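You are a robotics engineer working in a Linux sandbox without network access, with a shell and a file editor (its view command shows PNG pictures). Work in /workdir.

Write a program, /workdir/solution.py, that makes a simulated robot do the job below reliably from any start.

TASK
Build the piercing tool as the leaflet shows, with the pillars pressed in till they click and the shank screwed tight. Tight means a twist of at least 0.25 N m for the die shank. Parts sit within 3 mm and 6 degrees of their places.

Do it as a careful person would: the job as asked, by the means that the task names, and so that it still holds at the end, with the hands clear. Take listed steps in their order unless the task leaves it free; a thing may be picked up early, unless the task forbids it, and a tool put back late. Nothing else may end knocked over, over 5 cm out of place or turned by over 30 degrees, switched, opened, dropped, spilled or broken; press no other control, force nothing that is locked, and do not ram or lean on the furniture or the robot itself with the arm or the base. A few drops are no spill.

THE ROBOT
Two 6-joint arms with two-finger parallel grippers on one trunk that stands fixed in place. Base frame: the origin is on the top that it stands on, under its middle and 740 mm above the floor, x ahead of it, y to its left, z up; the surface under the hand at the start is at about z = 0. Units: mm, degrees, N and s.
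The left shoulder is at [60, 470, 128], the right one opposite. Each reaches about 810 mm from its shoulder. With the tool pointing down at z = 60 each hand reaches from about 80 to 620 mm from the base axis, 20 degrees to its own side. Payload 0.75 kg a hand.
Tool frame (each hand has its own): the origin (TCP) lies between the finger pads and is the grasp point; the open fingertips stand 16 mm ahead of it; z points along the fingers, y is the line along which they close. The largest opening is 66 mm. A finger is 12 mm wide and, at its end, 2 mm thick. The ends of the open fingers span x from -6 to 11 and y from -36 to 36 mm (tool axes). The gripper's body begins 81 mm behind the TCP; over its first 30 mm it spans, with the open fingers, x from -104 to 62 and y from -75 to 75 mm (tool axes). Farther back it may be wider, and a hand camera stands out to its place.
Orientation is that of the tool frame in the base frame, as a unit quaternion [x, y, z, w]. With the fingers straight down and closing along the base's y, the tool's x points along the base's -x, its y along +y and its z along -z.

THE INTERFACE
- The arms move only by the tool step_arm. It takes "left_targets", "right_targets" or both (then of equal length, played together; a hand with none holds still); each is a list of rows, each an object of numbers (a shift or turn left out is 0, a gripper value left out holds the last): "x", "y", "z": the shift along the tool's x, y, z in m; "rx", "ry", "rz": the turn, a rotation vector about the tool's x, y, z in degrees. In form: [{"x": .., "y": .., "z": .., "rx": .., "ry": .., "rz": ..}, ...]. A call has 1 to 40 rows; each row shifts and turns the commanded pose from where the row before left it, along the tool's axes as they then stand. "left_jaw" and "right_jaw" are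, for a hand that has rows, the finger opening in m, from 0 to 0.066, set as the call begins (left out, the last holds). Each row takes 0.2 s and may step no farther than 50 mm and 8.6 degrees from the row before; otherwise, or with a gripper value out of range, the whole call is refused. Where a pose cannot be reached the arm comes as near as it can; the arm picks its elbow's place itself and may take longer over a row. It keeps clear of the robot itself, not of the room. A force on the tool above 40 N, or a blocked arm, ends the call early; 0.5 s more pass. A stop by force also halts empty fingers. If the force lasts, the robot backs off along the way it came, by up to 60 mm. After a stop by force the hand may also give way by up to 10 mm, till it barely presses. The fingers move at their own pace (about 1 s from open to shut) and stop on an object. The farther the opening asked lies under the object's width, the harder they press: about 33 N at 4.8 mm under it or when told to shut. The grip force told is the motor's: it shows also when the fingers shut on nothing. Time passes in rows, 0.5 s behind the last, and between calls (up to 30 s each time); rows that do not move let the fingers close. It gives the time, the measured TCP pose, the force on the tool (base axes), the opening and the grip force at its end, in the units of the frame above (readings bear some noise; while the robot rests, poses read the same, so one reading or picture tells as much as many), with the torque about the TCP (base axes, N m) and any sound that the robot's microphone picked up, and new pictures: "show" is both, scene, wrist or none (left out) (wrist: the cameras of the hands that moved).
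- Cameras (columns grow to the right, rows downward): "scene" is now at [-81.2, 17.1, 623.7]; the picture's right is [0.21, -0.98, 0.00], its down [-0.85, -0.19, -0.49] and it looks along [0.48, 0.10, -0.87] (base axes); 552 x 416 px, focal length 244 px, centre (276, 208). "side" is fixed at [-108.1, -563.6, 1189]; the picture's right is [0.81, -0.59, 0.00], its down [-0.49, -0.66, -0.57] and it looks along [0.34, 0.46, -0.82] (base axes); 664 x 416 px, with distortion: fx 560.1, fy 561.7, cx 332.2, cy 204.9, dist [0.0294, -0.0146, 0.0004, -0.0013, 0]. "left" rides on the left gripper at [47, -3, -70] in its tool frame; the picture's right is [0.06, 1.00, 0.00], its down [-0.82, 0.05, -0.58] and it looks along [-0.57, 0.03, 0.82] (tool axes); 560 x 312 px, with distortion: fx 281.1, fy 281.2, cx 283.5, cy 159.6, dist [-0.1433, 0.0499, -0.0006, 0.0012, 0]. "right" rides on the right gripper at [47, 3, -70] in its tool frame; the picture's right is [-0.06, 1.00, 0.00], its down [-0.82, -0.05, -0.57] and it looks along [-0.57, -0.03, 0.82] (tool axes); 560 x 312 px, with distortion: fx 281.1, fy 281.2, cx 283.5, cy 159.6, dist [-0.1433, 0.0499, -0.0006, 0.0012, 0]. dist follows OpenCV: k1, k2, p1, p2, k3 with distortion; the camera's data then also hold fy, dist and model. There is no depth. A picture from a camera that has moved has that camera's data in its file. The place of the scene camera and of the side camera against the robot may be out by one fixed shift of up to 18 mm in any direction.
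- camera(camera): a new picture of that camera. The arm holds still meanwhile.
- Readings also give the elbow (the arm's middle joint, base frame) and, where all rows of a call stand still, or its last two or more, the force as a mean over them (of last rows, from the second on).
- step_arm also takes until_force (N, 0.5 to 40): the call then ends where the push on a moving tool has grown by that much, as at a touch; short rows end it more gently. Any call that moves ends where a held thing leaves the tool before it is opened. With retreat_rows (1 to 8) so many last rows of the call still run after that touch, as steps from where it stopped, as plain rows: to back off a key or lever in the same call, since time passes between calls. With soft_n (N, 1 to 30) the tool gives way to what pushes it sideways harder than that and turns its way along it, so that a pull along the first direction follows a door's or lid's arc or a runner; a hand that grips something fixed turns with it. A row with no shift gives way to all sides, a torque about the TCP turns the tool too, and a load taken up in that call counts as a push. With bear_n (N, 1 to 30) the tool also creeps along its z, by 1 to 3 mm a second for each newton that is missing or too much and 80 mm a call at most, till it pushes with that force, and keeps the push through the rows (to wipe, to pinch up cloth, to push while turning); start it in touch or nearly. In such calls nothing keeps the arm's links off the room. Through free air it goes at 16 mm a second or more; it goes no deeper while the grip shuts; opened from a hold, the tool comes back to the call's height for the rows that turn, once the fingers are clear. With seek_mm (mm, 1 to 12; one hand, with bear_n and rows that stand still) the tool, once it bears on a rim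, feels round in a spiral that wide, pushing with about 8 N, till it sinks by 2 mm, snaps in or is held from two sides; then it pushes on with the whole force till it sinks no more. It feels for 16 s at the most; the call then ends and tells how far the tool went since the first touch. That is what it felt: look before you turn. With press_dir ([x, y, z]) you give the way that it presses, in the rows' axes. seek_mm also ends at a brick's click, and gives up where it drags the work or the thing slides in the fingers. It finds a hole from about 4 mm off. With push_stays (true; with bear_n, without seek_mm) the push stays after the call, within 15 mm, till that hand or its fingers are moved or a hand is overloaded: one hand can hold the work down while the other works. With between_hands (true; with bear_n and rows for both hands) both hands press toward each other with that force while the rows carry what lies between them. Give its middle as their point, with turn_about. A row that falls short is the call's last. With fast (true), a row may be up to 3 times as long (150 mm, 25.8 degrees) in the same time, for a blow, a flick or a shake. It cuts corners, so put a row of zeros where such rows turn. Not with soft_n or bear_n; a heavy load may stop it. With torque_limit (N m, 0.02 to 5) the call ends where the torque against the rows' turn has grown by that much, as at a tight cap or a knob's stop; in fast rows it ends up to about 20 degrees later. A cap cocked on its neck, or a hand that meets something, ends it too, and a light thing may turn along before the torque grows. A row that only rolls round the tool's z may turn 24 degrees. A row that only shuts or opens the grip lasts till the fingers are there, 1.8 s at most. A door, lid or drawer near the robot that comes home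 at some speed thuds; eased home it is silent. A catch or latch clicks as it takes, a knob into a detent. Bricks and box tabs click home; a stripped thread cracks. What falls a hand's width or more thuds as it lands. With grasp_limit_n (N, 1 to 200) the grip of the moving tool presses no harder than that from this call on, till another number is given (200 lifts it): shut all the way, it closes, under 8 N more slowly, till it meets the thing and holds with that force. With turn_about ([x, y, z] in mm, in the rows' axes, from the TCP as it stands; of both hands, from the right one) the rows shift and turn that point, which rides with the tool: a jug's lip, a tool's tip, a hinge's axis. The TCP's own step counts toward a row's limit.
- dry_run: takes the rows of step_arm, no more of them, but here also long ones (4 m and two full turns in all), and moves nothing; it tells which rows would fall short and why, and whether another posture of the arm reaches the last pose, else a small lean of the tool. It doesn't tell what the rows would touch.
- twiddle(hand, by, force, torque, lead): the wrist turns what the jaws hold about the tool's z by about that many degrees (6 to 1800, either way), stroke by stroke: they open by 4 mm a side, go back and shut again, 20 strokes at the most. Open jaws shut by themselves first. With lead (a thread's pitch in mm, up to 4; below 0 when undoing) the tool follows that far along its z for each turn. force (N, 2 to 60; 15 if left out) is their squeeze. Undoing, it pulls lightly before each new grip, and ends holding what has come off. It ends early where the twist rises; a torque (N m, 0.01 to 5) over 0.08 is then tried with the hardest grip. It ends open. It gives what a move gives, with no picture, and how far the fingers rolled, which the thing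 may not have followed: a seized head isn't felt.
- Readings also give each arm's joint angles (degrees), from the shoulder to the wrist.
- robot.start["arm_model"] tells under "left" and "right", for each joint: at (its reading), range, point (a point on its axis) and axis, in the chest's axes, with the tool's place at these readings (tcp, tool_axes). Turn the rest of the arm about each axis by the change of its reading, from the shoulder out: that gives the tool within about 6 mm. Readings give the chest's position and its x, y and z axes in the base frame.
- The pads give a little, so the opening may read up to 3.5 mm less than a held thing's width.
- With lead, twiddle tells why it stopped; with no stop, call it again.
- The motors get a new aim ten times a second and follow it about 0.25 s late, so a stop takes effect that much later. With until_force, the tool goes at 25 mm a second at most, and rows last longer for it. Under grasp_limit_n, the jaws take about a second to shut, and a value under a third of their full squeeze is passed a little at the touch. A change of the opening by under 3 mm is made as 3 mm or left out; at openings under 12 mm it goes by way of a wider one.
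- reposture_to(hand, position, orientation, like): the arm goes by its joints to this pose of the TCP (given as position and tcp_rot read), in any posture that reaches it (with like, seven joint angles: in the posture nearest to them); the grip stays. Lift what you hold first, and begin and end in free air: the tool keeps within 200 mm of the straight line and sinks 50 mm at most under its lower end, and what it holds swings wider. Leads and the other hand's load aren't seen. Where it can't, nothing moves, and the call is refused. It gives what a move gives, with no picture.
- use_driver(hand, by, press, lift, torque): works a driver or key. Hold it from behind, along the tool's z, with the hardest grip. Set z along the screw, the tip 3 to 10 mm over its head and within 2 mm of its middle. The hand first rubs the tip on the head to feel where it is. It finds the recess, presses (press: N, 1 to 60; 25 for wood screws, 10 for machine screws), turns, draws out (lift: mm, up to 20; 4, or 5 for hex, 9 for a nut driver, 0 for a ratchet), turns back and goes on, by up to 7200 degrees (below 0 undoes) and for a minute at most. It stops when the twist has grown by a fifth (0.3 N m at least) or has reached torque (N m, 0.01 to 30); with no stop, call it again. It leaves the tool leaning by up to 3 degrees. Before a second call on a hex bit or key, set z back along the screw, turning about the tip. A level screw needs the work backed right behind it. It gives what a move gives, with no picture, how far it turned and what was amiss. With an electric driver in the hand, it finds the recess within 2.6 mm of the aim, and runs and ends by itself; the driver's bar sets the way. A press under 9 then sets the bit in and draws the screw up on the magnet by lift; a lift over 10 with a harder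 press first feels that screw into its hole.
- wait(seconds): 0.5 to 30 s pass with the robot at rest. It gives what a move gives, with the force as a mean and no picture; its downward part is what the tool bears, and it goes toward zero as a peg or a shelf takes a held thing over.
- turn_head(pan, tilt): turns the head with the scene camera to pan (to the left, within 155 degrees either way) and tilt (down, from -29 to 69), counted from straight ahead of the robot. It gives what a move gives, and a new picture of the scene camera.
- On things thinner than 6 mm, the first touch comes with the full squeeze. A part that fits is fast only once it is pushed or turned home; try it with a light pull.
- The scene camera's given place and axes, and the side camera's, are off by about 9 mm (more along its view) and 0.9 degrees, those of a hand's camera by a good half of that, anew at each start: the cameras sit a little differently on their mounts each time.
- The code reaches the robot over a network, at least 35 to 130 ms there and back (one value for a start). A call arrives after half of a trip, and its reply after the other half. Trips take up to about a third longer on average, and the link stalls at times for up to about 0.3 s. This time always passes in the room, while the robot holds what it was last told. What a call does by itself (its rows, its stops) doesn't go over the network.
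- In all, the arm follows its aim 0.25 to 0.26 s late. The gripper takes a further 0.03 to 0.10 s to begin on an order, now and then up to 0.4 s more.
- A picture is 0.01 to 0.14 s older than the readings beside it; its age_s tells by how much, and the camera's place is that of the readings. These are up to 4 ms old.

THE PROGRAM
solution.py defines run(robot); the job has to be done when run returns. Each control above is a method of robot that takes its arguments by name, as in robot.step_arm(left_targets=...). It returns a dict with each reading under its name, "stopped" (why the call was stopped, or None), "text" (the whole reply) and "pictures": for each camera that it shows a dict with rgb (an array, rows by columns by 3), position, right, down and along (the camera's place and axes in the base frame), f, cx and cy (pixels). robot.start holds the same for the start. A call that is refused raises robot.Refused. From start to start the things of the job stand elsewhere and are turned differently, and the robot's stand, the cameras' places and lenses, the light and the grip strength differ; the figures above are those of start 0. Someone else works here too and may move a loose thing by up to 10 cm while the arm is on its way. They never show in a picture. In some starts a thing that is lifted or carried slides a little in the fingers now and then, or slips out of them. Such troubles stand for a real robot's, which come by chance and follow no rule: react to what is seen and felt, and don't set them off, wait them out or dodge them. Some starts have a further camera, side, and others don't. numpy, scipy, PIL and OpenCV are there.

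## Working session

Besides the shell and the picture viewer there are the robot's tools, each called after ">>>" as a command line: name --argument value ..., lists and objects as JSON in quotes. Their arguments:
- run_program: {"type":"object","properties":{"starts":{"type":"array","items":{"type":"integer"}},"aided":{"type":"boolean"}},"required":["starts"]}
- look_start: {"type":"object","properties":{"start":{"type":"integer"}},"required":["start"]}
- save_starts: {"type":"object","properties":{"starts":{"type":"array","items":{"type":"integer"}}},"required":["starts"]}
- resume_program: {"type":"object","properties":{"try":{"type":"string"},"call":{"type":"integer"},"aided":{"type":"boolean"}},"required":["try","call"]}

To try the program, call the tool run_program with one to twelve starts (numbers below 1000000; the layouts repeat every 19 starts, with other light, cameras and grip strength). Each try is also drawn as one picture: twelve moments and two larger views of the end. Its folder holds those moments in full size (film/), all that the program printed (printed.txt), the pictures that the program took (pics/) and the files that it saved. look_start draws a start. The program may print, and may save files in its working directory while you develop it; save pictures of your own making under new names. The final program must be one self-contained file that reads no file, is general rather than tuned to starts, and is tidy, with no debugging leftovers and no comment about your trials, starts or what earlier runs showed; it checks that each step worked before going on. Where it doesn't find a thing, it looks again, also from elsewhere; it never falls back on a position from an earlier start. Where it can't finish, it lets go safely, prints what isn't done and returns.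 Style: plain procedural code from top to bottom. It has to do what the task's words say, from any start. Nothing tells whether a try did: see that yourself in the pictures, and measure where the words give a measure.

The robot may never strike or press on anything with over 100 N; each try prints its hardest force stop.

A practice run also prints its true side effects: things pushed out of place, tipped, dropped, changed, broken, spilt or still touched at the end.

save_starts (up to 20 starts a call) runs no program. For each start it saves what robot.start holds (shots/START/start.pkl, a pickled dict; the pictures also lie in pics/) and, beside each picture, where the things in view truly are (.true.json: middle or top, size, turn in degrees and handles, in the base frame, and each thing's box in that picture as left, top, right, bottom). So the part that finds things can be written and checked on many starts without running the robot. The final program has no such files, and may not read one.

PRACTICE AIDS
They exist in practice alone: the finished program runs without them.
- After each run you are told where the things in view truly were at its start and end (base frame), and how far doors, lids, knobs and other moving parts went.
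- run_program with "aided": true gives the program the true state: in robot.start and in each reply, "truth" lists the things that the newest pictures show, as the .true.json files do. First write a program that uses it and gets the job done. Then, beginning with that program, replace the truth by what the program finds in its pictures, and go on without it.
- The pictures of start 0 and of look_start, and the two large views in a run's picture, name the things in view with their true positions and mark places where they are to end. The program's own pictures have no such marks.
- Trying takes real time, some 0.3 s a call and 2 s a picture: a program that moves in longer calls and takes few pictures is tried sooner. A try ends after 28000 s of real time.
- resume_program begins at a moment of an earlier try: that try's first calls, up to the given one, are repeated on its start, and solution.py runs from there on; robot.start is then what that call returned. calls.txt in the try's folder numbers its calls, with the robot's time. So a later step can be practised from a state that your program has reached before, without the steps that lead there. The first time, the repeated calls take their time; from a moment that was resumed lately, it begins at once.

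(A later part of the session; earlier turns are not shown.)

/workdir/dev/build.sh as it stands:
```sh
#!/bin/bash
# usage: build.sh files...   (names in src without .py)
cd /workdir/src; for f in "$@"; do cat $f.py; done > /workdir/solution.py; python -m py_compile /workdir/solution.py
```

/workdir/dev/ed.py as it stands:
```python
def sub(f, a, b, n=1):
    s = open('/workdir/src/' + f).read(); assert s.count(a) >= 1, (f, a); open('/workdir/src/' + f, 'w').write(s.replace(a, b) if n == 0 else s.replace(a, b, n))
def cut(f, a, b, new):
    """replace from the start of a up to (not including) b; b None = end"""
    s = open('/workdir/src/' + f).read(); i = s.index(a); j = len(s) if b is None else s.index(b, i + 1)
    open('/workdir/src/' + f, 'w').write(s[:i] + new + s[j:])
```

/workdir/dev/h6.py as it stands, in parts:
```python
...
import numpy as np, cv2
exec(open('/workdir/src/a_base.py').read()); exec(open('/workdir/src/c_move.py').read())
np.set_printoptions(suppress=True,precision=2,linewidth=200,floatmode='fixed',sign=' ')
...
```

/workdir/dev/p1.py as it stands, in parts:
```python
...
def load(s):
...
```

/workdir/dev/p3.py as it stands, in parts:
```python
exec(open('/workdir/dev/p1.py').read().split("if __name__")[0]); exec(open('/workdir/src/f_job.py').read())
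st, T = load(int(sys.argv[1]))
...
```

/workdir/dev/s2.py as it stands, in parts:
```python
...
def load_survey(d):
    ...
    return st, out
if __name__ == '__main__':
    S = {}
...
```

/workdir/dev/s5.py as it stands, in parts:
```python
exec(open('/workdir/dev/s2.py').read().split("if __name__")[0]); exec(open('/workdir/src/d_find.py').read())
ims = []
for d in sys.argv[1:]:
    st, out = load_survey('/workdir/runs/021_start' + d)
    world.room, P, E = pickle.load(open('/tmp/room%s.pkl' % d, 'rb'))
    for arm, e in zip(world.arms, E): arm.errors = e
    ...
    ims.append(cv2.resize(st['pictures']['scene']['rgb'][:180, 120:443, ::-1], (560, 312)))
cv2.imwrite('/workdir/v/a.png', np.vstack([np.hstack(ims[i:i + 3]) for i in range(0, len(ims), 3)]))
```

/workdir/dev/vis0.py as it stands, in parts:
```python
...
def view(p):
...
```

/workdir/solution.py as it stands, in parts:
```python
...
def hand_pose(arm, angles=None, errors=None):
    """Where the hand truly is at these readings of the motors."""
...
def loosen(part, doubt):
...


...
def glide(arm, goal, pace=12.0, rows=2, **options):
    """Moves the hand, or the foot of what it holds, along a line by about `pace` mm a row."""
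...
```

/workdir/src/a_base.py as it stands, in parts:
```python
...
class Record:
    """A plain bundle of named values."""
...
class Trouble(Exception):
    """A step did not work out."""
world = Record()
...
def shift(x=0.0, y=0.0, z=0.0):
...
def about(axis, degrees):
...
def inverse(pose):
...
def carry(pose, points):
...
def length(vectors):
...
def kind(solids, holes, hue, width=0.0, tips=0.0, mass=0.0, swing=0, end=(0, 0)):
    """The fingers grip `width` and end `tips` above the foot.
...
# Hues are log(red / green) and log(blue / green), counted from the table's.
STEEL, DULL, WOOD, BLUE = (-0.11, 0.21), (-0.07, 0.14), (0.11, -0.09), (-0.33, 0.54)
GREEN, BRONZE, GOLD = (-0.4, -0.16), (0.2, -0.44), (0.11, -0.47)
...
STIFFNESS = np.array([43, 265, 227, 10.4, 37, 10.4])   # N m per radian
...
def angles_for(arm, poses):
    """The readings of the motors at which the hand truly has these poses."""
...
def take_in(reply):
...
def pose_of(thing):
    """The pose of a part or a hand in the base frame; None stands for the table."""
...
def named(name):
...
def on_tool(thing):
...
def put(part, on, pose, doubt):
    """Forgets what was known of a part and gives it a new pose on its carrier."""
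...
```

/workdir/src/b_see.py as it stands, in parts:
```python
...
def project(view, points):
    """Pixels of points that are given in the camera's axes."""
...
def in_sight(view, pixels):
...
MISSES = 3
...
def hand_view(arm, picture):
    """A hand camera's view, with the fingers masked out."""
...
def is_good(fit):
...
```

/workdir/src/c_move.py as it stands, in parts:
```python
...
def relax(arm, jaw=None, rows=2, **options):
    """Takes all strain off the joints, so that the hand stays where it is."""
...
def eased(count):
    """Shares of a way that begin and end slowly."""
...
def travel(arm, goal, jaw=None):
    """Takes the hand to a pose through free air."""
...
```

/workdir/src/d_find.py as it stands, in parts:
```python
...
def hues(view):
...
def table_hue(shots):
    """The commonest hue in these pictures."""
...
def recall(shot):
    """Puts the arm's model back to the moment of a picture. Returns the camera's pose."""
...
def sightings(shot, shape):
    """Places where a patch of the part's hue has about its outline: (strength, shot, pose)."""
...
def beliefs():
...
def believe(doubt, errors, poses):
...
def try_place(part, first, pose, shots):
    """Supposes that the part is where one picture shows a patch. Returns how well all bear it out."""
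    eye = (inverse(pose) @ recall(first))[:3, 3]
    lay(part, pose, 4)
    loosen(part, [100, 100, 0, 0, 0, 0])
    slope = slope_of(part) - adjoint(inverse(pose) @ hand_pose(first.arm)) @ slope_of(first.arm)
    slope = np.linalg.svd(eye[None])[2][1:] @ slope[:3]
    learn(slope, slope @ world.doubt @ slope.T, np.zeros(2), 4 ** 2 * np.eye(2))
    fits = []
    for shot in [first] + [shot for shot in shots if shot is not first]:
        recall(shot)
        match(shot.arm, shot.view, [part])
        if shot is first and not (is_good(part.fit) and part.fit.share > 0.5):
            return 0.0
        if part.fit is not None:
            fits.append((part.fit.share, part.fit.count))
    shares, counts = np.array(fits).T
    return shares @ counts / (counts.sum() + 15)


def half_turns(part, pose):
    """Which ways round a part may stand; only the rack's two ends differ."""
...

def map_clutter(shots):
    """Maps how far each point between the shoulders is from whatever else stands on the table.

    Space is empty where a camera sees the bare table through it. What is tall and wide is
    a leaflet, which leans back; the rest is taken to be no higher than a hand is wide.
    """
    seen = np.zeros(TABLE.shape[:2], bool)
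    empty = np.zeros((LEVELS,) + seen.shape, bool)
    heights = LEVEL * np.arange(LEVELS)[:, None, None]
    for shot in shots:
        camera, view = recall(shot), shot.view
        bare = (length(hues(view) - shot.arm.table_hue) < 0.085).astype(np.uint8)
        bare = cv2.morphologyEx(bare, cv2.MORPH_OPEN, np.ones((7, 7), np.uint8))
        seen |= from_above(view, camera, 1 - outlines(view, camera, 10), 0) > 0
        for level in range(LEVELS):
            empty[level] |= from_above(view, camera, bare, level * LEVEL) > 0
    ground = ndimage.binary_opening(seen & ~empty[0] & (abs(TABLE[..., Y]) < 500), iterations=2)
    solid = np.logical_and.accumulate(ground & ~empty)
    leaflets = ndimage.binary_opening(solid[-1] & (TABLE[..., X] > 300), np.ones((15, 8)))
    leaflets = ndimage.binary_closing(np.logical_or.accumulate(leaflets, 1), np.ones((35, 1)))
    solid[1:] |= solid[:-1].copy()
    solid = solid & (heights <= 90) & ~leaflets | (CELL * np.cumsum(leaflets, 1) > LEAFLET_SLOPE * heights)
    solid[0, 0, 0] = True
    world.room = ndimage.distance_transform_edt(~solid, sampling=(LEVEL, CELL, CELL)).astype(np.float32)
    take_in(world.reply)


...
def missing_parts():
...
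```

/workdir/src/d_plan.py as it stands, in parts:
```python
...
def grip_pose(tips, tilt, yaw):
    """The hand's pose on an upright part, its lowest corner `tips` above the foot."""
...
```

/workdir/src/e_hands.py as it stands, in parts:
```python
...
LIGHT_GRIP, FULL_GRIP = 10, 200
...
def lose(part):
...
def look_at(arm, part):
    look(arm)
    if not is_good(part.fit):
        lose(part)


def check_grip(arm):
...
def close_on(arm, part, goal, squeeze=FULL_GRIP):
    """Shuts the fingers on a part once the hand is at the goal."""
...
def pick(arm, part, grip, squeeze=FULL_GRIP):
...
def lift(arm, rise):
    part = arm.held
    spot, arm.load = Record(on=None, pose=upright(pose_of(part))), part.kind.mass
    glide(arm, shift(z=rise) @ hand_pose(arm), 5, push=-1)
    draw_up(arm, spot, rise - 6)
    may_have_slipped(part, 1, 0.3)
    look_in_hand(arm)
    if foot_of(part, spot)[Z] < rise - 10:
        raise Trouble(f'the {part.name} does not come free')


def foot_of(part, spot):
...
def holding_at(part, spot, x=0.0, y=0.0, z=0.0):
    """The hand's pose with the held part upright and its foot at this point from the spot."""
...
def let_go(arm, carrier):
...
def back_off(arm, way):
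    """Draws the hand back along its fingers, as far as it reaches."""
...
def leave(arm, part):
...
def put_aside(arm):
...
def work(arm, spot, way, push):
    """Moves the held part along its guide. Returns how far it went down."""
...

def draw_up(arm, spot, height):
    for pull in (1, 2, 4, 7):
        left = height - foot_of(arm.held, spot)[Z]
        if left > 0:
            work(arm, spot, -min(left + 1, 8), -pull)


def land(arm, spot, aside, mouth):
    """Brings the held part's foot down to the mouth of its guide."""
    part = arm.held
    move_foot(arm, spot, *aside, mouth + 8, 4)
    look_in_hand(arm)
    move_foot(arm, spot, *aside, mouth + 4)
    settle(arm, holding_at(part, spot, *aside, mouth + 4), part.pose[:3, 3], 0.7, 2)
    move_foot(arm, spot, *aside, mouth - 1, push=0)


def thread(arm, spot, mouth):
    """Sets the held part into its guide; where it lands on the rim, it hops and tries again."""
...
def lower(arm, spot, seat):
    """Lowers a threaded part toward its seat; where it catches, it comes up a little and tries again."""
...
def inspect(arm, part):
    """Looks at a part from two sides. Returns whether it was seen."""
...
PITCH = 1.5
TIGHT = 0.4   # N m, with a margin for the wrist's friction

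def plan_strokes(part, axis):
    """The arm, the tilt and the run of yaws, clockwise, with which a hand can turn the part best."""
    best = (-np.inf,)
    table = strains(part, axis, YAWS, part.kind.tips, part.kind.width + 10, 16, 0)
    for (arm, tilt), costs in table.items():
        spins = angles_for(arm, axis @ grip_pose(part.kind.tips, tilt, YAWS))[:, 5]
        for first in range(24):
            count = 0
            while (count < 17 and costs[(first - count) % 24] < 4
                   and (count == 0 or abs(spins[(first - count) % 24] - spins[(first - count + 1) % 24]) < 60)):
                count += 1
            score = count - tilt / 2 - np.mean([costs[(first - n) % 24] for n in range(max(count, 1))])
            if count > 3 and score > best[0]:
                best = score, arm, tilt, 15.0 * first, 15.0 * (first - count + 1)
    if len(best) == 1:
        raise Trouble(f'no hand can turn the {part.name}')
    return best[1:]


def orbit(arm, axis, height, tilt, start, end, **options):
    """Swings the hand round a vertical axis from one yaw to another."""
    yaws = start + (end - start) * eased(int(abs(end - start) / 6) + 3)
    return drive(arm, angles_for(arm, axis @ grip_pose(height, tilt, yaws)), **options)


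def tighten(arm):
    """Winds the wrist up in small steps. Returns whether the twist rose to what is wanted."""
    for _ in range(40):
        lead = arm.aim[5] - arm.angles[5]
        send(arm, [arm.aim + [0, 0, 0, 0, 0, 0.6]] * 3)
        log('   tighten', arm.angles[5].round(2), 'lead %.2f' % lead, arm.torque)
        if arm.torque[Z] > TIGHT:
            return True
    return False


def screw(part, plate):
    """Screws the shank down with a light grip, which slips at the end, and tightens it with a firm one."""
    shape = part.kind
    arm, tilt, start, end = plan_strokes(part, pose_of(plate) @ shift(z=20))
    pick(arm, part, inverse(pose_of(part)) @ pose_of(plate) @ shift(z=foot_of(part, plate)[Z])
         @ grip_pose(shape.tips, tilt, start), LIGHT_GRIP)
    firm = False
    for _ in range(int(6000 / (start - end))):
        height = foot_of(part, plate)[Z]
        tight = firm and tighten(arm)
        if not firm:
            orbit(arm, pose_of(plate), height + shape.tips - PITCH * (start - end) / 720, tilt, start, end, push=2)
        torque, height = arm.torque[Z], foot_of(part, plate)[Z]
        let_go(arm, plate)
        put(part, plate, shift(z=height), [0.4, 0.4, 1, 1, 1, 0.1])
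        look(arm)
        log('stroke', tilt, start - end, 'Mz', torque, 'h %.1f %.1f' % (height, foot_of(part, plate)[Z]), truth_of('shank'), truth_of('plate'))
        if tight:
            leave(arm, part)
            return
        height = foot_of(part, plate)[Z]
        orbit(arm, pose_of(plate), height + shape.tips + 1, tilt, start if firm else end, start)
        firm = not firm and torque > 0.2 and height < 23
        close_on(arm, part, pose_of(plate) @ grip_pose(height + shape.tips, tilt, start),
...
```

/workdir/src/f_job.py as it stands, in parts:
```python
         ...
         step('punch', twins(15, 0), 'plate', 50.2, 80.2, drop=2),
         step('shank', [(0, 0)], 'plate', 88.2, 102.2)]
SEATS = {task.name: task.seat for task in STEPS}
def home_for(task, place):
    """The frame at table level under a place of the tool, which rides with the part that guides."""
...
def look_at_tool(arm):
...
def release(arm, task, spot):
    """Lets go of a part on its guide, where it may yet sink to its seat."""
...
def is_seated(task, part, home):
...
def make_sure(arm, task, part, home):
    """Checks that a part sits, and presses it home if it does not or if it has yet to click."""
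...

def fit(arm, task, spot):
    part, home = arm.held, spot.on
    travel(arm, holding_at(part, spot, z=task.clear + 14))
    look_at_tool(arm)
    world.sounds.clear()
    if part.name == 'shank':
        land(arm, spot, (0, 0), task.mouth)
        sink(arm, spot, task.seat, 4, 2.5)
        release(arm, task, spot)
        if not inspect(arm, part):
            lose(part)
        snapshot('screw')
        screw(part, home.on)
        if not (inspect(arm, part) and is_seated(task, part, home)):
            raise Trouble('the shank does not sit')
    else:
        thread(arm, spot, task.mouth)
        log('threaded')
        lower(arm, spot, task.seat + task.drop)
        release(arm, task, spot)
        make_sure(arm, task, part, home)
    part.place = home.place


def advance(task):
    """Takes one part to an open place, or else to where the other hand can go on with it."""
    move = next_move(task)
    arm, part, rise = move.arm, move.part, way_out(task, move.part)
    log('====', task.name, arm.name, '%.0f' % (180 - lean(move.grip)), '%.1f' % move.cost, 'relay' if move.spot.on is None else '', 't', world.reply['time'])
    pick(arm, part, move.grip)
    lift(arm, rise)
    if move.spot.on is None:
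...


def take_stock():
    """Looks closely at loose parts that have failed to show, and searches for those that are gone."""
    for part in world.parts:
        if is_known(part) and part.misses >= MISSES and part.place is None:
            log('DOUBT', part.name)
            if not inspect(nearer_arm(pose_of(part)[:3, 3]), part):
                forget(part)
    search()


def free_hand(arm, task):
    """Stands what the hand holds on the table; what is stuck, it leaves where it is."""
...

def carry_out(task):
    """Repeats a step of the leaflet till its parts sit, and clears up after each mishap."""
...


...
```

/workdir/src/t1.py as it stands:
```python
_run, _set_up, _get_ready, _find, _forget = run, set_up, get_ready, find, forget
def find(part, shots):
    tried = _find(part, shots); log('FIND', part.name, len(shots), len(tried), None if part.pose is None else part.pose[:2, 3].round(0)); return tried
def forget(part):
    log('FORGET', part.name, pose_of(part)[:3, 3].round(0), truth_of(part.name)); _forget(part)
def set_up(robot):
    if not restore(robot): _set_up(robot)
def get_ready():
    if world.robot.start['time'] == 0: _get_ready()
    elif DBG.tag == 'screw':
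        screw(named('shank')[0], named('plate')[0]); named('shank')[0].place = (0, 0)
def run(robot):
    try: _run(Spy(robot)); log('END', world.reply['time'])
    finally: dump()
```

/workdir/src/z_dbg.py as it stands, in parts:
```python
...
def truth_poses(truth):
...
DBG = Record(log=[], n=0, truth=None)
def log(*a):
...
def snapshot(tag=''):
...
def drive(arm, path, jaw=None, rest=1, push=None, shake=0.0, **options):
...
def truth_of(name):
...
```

```bash
cd /workdir; grep "FIND button" runs/022_start103/log.txt; sed -n '/====.*shank/,$p' runs/022_start103/log.txt | grep "stroke\|tighten\|TROUBLE\|SHOE\|!" | cut -c1-200 | head -70
```

```text
FIND button 16 1 [390. 493.]
FIND button 16 30 None
FIND button 16 30 None
FIND button 2 30 None
FIND button 2 30 None
FIND button 2 30 None
FIND button 2 30 None
FIND button 16 30 None
FIND button 16 30 None
FIND button 2 30 None
FIND button 2 10 None
FIND button 2 30 None
FIND button 2 1 [174. 201.]
stroke 0 240.0 Mz 0.08 h 24.4 25.5 [([239.0, -55.0, 46.0], [25.0, 67.0], 0, -19.0)] [([239.0, -55.0, 17.0], [0.0, 34.0], 0, 10.0)]
stroke 0 240.0 Mz 0.06 h 24.2 24.4 [([238.0, -55.0, 45.0], [24.0, 66.0], 0, 102.0)] [([238.0, -55.0, 17.0], [0.0, 34.0], 0, 9.0)]
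stroke 0 240.0 Mz 0.05 h 21.4 23.5 [([238.0, -55.0, 44.0], [23.0, 65.0], 0, -135.0)] [([238.0, -55.0, 17.0], [0.0, 34.0], 0, 9.0)]
stroke 0 240.0 Mz 0.1 h 21.0 22.6 [([238.0, -55.0, 43.0], [22.0, 64.0], 0, -11.0)] [([238.0, -55.0, 17.0], [0.0, 34.0], 0, 9.0)]
stroke 0 240.0 Mz 0.05 h 21.4 21.6 [([237.0, -55.0, 42.0], [21.0, 63.0], 0, 116.0)] [([237.0, -55.0, 17.0], [0.0, 34.0], 0, 9.0)]
stroke 0 240.0 Mz 0.14 h 20.0 20.4 [([237.0, -55.0, 41.0], [20.0, 62.0], 0, -124.0)] [([237.0, -55.0, 17.0], [0.0, 34.0], 0, 8.0)]
stroke 0 240.0 Mz 0.06 h 17.1 17.1 [([248.0, -72.0, 41.0], [20.0, 62.0], 0, 88.0)] [([248.0, -72.0, 17.0], [0.0, 34.0], 0, -130.0)]
SHOE MOVED [11. 12.]
TROUBLE the shank is not where it was
```

```bash
cd /workdir; cat > /tmp/x.py <<'EOF'
exec(open('/workdir/dev/s2.py').read().split("if __name__")[0]); exec(open('/workdir/src/d_find.py').read())
d = '103'; st, out = load_survey('/workdir/runs/021_start' + d); TP = truth_poses(st['truth']); shots = []
world.room, P, E = pickle.load(open('/tmp/room%s.pkl' % d, 'rb'))
for arm, e in zip(world.arms, E): arm.errors = e
for p, (n, T, on) in zip(world.parts, P): p.pose = T
world.doubt[:58, :58] *= 0.02
for p in world.parts: world.doubt[p.slot, p.slot] = 0.3
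for name, q, w, pic, _ in out:
    arm = world.arms[name == 'right']; arm.angles, arm.opening = q, w
    shots.append(Record(arm=arm, angles=q, view=hand_view(arm, pic)))
for arm in world.arms: arm.table_hue = table_hue([s for s in shots if s.arm is arm])
b = missing_parts()[0]; ims = []
seen = sorted((s for shot in shots for s in sightings(shot, b.kind)), key=lambda s: -s[0])
print([(round(float(s[0]), 2), shots.index(s[1]), s[2][:2, 3].astype(int).tolist()) for s in seen[:25]])
print([(i, round(float(s[0]), 2), shots.index(s[1])) for i, s in enumerate(seen) if length(s[2][:2, 3] - [176, 199]) < 20])
for shot in shots:
    cam = recall(shot); p = carry(inverse(cam), [(176, 199, 11)]); u = project(shot.view, p)[0]
    if p[0, 2] > 0 and in_sight(shot.view, u[None])[0]:
        c = cv2.getRectSubPix(shot.view.image[:, :, ::-1].copy(), (60, 60), tuple(map(float, u))); ims.append(cv2.resize(np.clip((c - 12) * 1.5, 0, 255).astype(np.uint8), None, fx=4, fy=4, interpolation=cv2.INTER_CUBIC))
        h = cv2.getRectSubPix(hues(shot.view)[..., 0], (7, 7), tuple(map(float, u))).mean(), cv2.getRectSubPix(hues(shot.view)[..., 1], (7, 7), tuple(map(float, u))).mean(); print(shots.index(shot), np.array(h) - shot.arm.table_hue)
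cv2.imwrite('/workdir/v/a.png', np.hstack(ims))
EOF
python /tmp/x.py
```

```text
[(0.85, 10, [399, -378]), (0.76, 15, [483, -375]), (0.76, 9, [492, -333]), (0.75, 12, [531, -267]), (0.74, 9, [540, -297]), (0.74, 8, [630, -330]), (0.74, 14, [447, -324]), (0.73, 15, [438, -270]), (0.72, 11, [399, -375]), (0.72, 14, [504, -306]), (0.7, 8, [516, -372]), (0.69, 14, [393, -660]), (0.69, 10, [399, -282]), (0.69, 9, [396, -387]), (0.68, 15, [396, -270]), (0.67, 14, [399, -375]), (0.67, 8, [438, -285]), (0.66, 8, [486, -285]), (0.65, 15, [405, -237]), (0.65, 12, [399, -276]), (0.65, 7, [636, 639]), (0.64, 8, [516, -309]), (0.64, 8, [543, 90]), (0.64, 4, [546, 261]), (0.64, 5, [540, -39])]
[(59, 0.55, 3), (87, 0.5, 6), (293, 0.26, 2), (312, 0.23, 1), (320, 0.22, 4)]
1 [-0.14  0.24]
2 [-0.1   0.17]
3 [-0.09  0.18]
6 [-0.03  0.06]
```

View /workdir/v/a.png

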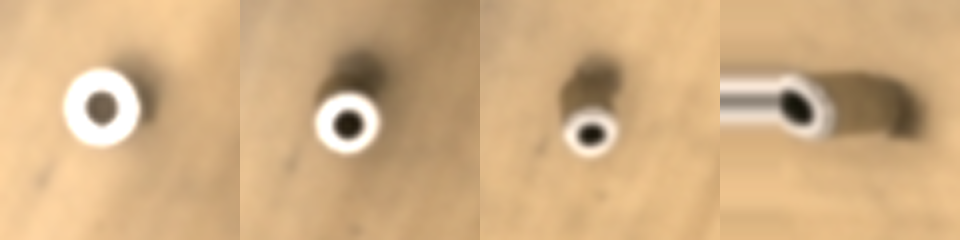

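```bash
cd /workdir; python - <<'EOF'
exec(open('/workdir/dev/ed.py').read())
sub('a_base.py', "(-0.07, 0.14)", "(-0.09, 0.17)")
sub('d_find.py', """        if shot is first and not (is_good(part.fit) and part.fit.share > 0.5):
            return 0.0
""", """        if shot is first and not (is_good(part.fit) and part.fit.share > 0.5):
            return 0.0 if part.fit is None else min(part.fit.share, 0.5) / 2
""")
cut('d_find.py', 'def find(part', 'def map_clutter', '''def find(part, shots):
    """Gives the part the place that the pictures bear out best, if any is good enough.

    Returns the places that it tried, the likeliest first.
    """
    seen = sorted((s for shot in shots for s in sightings(shot, part.kind)), key=lambda s: -s[0])
    before, best, tried = beliefs(), (0.55, beliefs()), []
    for _, shot, pose in seen:
        again = sum(length(pose[:2, 3] - other) < 15 for _, other in tried)
        if len(tried) < 120 and best[0] < 0.65 and again < 3:
            for turn in half_turns(part, pose):
                score = try_place(part, shot, pose @ about(Z, turn), shots)
                tried.append((score, pose[:2, 3]))
                if score > best[0]:
                    best = score, beliefs()
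                believe(*before)
    believe(*best[1])
    take_in(world.reply)
    return [place for _, place in sorted(tried, key=lambda entry: -entry[0])]


''')
sub('e_hands.py', """    if not is_good(part.fit):
        lose(part)
""", """    if not is_good(part.fit):
        part.misses = MISSES
        raise Trouble(f'the {part.name} does not show where it was')
""")
cut('e_hands.py', 'TIGHT = ', '\n\ndef plan_strokes', '''TIGHT = 0.42   # N m, with a margin for the wrist's friction
TEST_TURN = 12
''')
cut('e_hands.py', 'def orbit', None, '''def orbit(arm, axis, height, tilt, start, end, **options):
    """Swings the hand round a vertical axis from one yaw to another."""
    yaws = start + (end - start) * eased(int(abs(end - start) / 6) + 3)
    return drive(arm, angles_for(arm, axis @ grip_pose(height, tilt, yaws)), **options)


def tighten(arm, axis, height, tilt, yaw):
    """Grips firmly and turns on, no faster than the twist allows. Returns whether it got tight."""
    relax(arm, 0, 5, grasp_limit_n=FULL_GRIP)
    last = yaw - TEST_TURN
    for _ in range(30):
        if arm.torque[Z] > TIGHT or yaw < last and arm.torque[Z] < 0.15:
            break
        step = max(0.5, np.degrees((TIGHT - max(arm.torque[Z], 0)) / STIFFNESS[5]))
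        orbit(arm, axis, height, tilt, yaw, yaw - step, push=1)
        yaw -= step
        log('   tighten %.1f' % yaw, arm.angles[5].round(2), arm.torque, truth_of('shank'))
    return arm.torque[Z] > TIGHT and arm.opening > arm.held.kind.width - 4.5


def screw(part, plate, seat):
    """Screws the shank down with a light grip, which slips at the end, and tightens it with a firm one."""
    tips = part.kind.tips
    arm, tilt, start, end = plan_strokes(part, pose_of(plate) @ shift(z=seat))
    end += TEST_TURN
    grip = pose_of(plate) @ grip_pose(foot_of(part, plate)[Z] + tips, tilt, start)
    pick(arm, part, inverse(pose_of(part)) @ grip, LIGHT_GRIP)
    for _ in range(int(4500 / (start - end))):
        height = max(foot_of(part, plate)[Z] - PITCH * (start - end) / 360, seat)
        orbit(arm, pose_of(plate), height + tips + 0.5, tilt, start, end, push=1)
        log('light', arm.torque)
        tight = height < seat + 1 and tighten(arm, pose_of(plate), height + tips + 0.5, tilt, end)
        let_go(arm, plate)
        put(part, plate, shift(z=height), [0.4, 0.4, 1.5, 1, 1, 0.1])
        look_at(arm, part)
        log('stroke', tilt, start - end, 'h %.1f %.1f' % (height, foot_of(part, plate)[Z]), truth_of('shank'), truth_of('plate'))
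        if tight:
            leave(arm, part)
            return arm
        height = foot_of(part, plate)[Z]
        orbit(arm, pose_of(plate), height + tips + 1, tilt, end, start)
        look_at(arm, part)
        close_on(arm, part, pose_of(plate) @ grip_pose(height + tips + 0.5, tilt, start), LIGHT_GRIP)
    let_go(arm, plate)
    raise Trouble('the shank does not get tight')
''')
cut('f_job.py', 'def fit(', 'def advance', '''def fit(arm, task, spot):
    part, home = arm.held, spot.on
    travel(arm, holding_at(part, spot, z=task.clear + 14))
    look_at_tool(arm)
    world.sounds.clear()
    thread(arm, spot, task.mouth)
    log('threaded')
    lower(arm, spot, task.seat + task.drop)
    release(arm, task, spot)
    if part.name != 'shank':
        make_sure(arm, task, part, home)
        part.place = home.place
    elif not inspect(arm, part):
        lose(part)


def screw_down(task, part):
    home = home_for(task, task.places[0])
    snapshot('screw')
    arm = screw(part, home.on, task.seat - SEATS[task.guide])
    if not (inspect(arm, part) and is_seated(task, part, home)):
        raise Trouble('the shank does not sit')
    part.place = home.place


''')
sub('f_job.py', "step('shank', [(0, 0)], 'plate', 88.2, 102.2)]", "step('shank', [(0, 0)], 'plate', 88.2, 102.2, drop=7)]")
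sub('f_job.py', """            take_stock()
            advance(task)
""", """            take_stock()
            shank = named('shank')[0]
            if on_tool(shank) and pose_of(shank)[Z, 3] < task.mouth - 3:
                screw_down(task, shank)
            else:
                advance(task)
""")
sub('t1.py', """    elif DBG.tag == 'screw':
        screw(named('shank')[0], named('plate')[0]); named('shank')[0].place = (0, 0)
""", "")
EOF
grep -n "def free_hand" -A22 src/f_job.py | head -5; export OMP_NUM_THREADS=1 OPENBLAS_NUM_THREADS=1; (python dev/s3.py 95 96 97 98 99 100 > /tmp/a.txt 2>&1 &  python dev/s3.py 101 102 103 104 105 106 > /tmp/b.txt 2>&1; wait); cat /tmp/a.txt /tmp/b.txt
```

```text
156:def free_hand(arm, task):
157-    """Stands what the hand holds on the table; what is stuck, it leaves where it is."""
158-    part = arm.held
159-    if part is not None:
160-        foot = (inverse(pose_of(world.shoe)) @ pose_of(part))[:3, 3]
95 29s RACK yaw 1 [0.97 0.71] map 5s
96 30s RACK yaw -0 [0.96 0.71] map 4s
97 29s RACK yaw -1 [0.97 0.7 ] map 5s
98 29s RACK yaw -0 [0.97 0.69] map 4s
99 28s RACK yaw 0 [0.7  0.97] map 4s
100 33s RACK yaw -0 [0.69 0.95] map 5s
101 31s RACK yaw -0 [0.94 0.66] map 5s
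102 29s RACK yaw 0 [0.97 0.73] map 5s
103 30s RACK yaw -0 [0.96 0.69] map 5s
104 29s RACK yaw 1 [0.96 0.72] map 5s
105 33s RACK yaw -0 [0.7  0.95] map 5s
106 29s RACK yaw 0 [0.97 0.69] map 5s
```

```bash
cd /workdir; python - <<'EOF'
exec(open('/workdir/dev/ed.py').read())
cut('e_hands.py', 'def draw_up', 'def land', '''def draw_up(arm, spot, height, stride=8):
    """Draws the held part up to a height, pulling harder only while it stays behind."""
    pull = 1
    while pull < 9 and foot_of(arm.held, spot)[Z] < height:
        way = min(height + 1 - foot_of(arm.held, spot)[Z], stride)
        if work(arm, spot, -way, -pull) > -0.4 * way:
            pull *= 2


''')
sub('e_hands.py', """    glide(arm, shift(z=rise) @ hand_pose(arm), 5, push=-1)
    draw_up(arm, spot, rise - 6)
""", """    draw_up(arm, spot, 3)
    draw_up(arm, spot, rise - 3, 15)
""".replace("    draw_up(arm, spot, 3)\n", "").replace("rise - 3, 15", "rise - 3, 13"))
cut('f_job.py', 'def free_hand', 'def carry_out', '''def free_hand(arm, task):
    """Stands what the hand holds on the table; what is on its guide, it leaves there."""
    part = arm.held
    if part is not None:
        foot = (inverse(pose_of(world.shoe)) @ pose_of(part))[:3, 3]
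        over_tool = (abs(foot[:2]) < world.shoe.kind.solids[0].half).all()
        if not (over_tool and foot[Z] < task.mouth - 4):
            try:
                lift(arm, max(10, over_tool * (task.clear + 12 - foot[Z])))
                put_aside(arm)
            except world.failures:
                pass
        if arm.held is not None:
            let_go(arm, world.shoe if over_tool else None)
            loosen(part, [1, 1, 4, 3, 3, 1])
            part.misses = MISSES
    if hand_pose(arm)[Z, 3] < 150:
        relax(arm, min(66, arm.opening + 8), 4)
        back_off(arm, 40)


''')
EOF
dev/build.sh a_base b_see c_move d_plan d_find e_hands f_job z_dbg t1; python -m pyflakes solution.py 2>/dev/null | head
```

```text
(no output)
```

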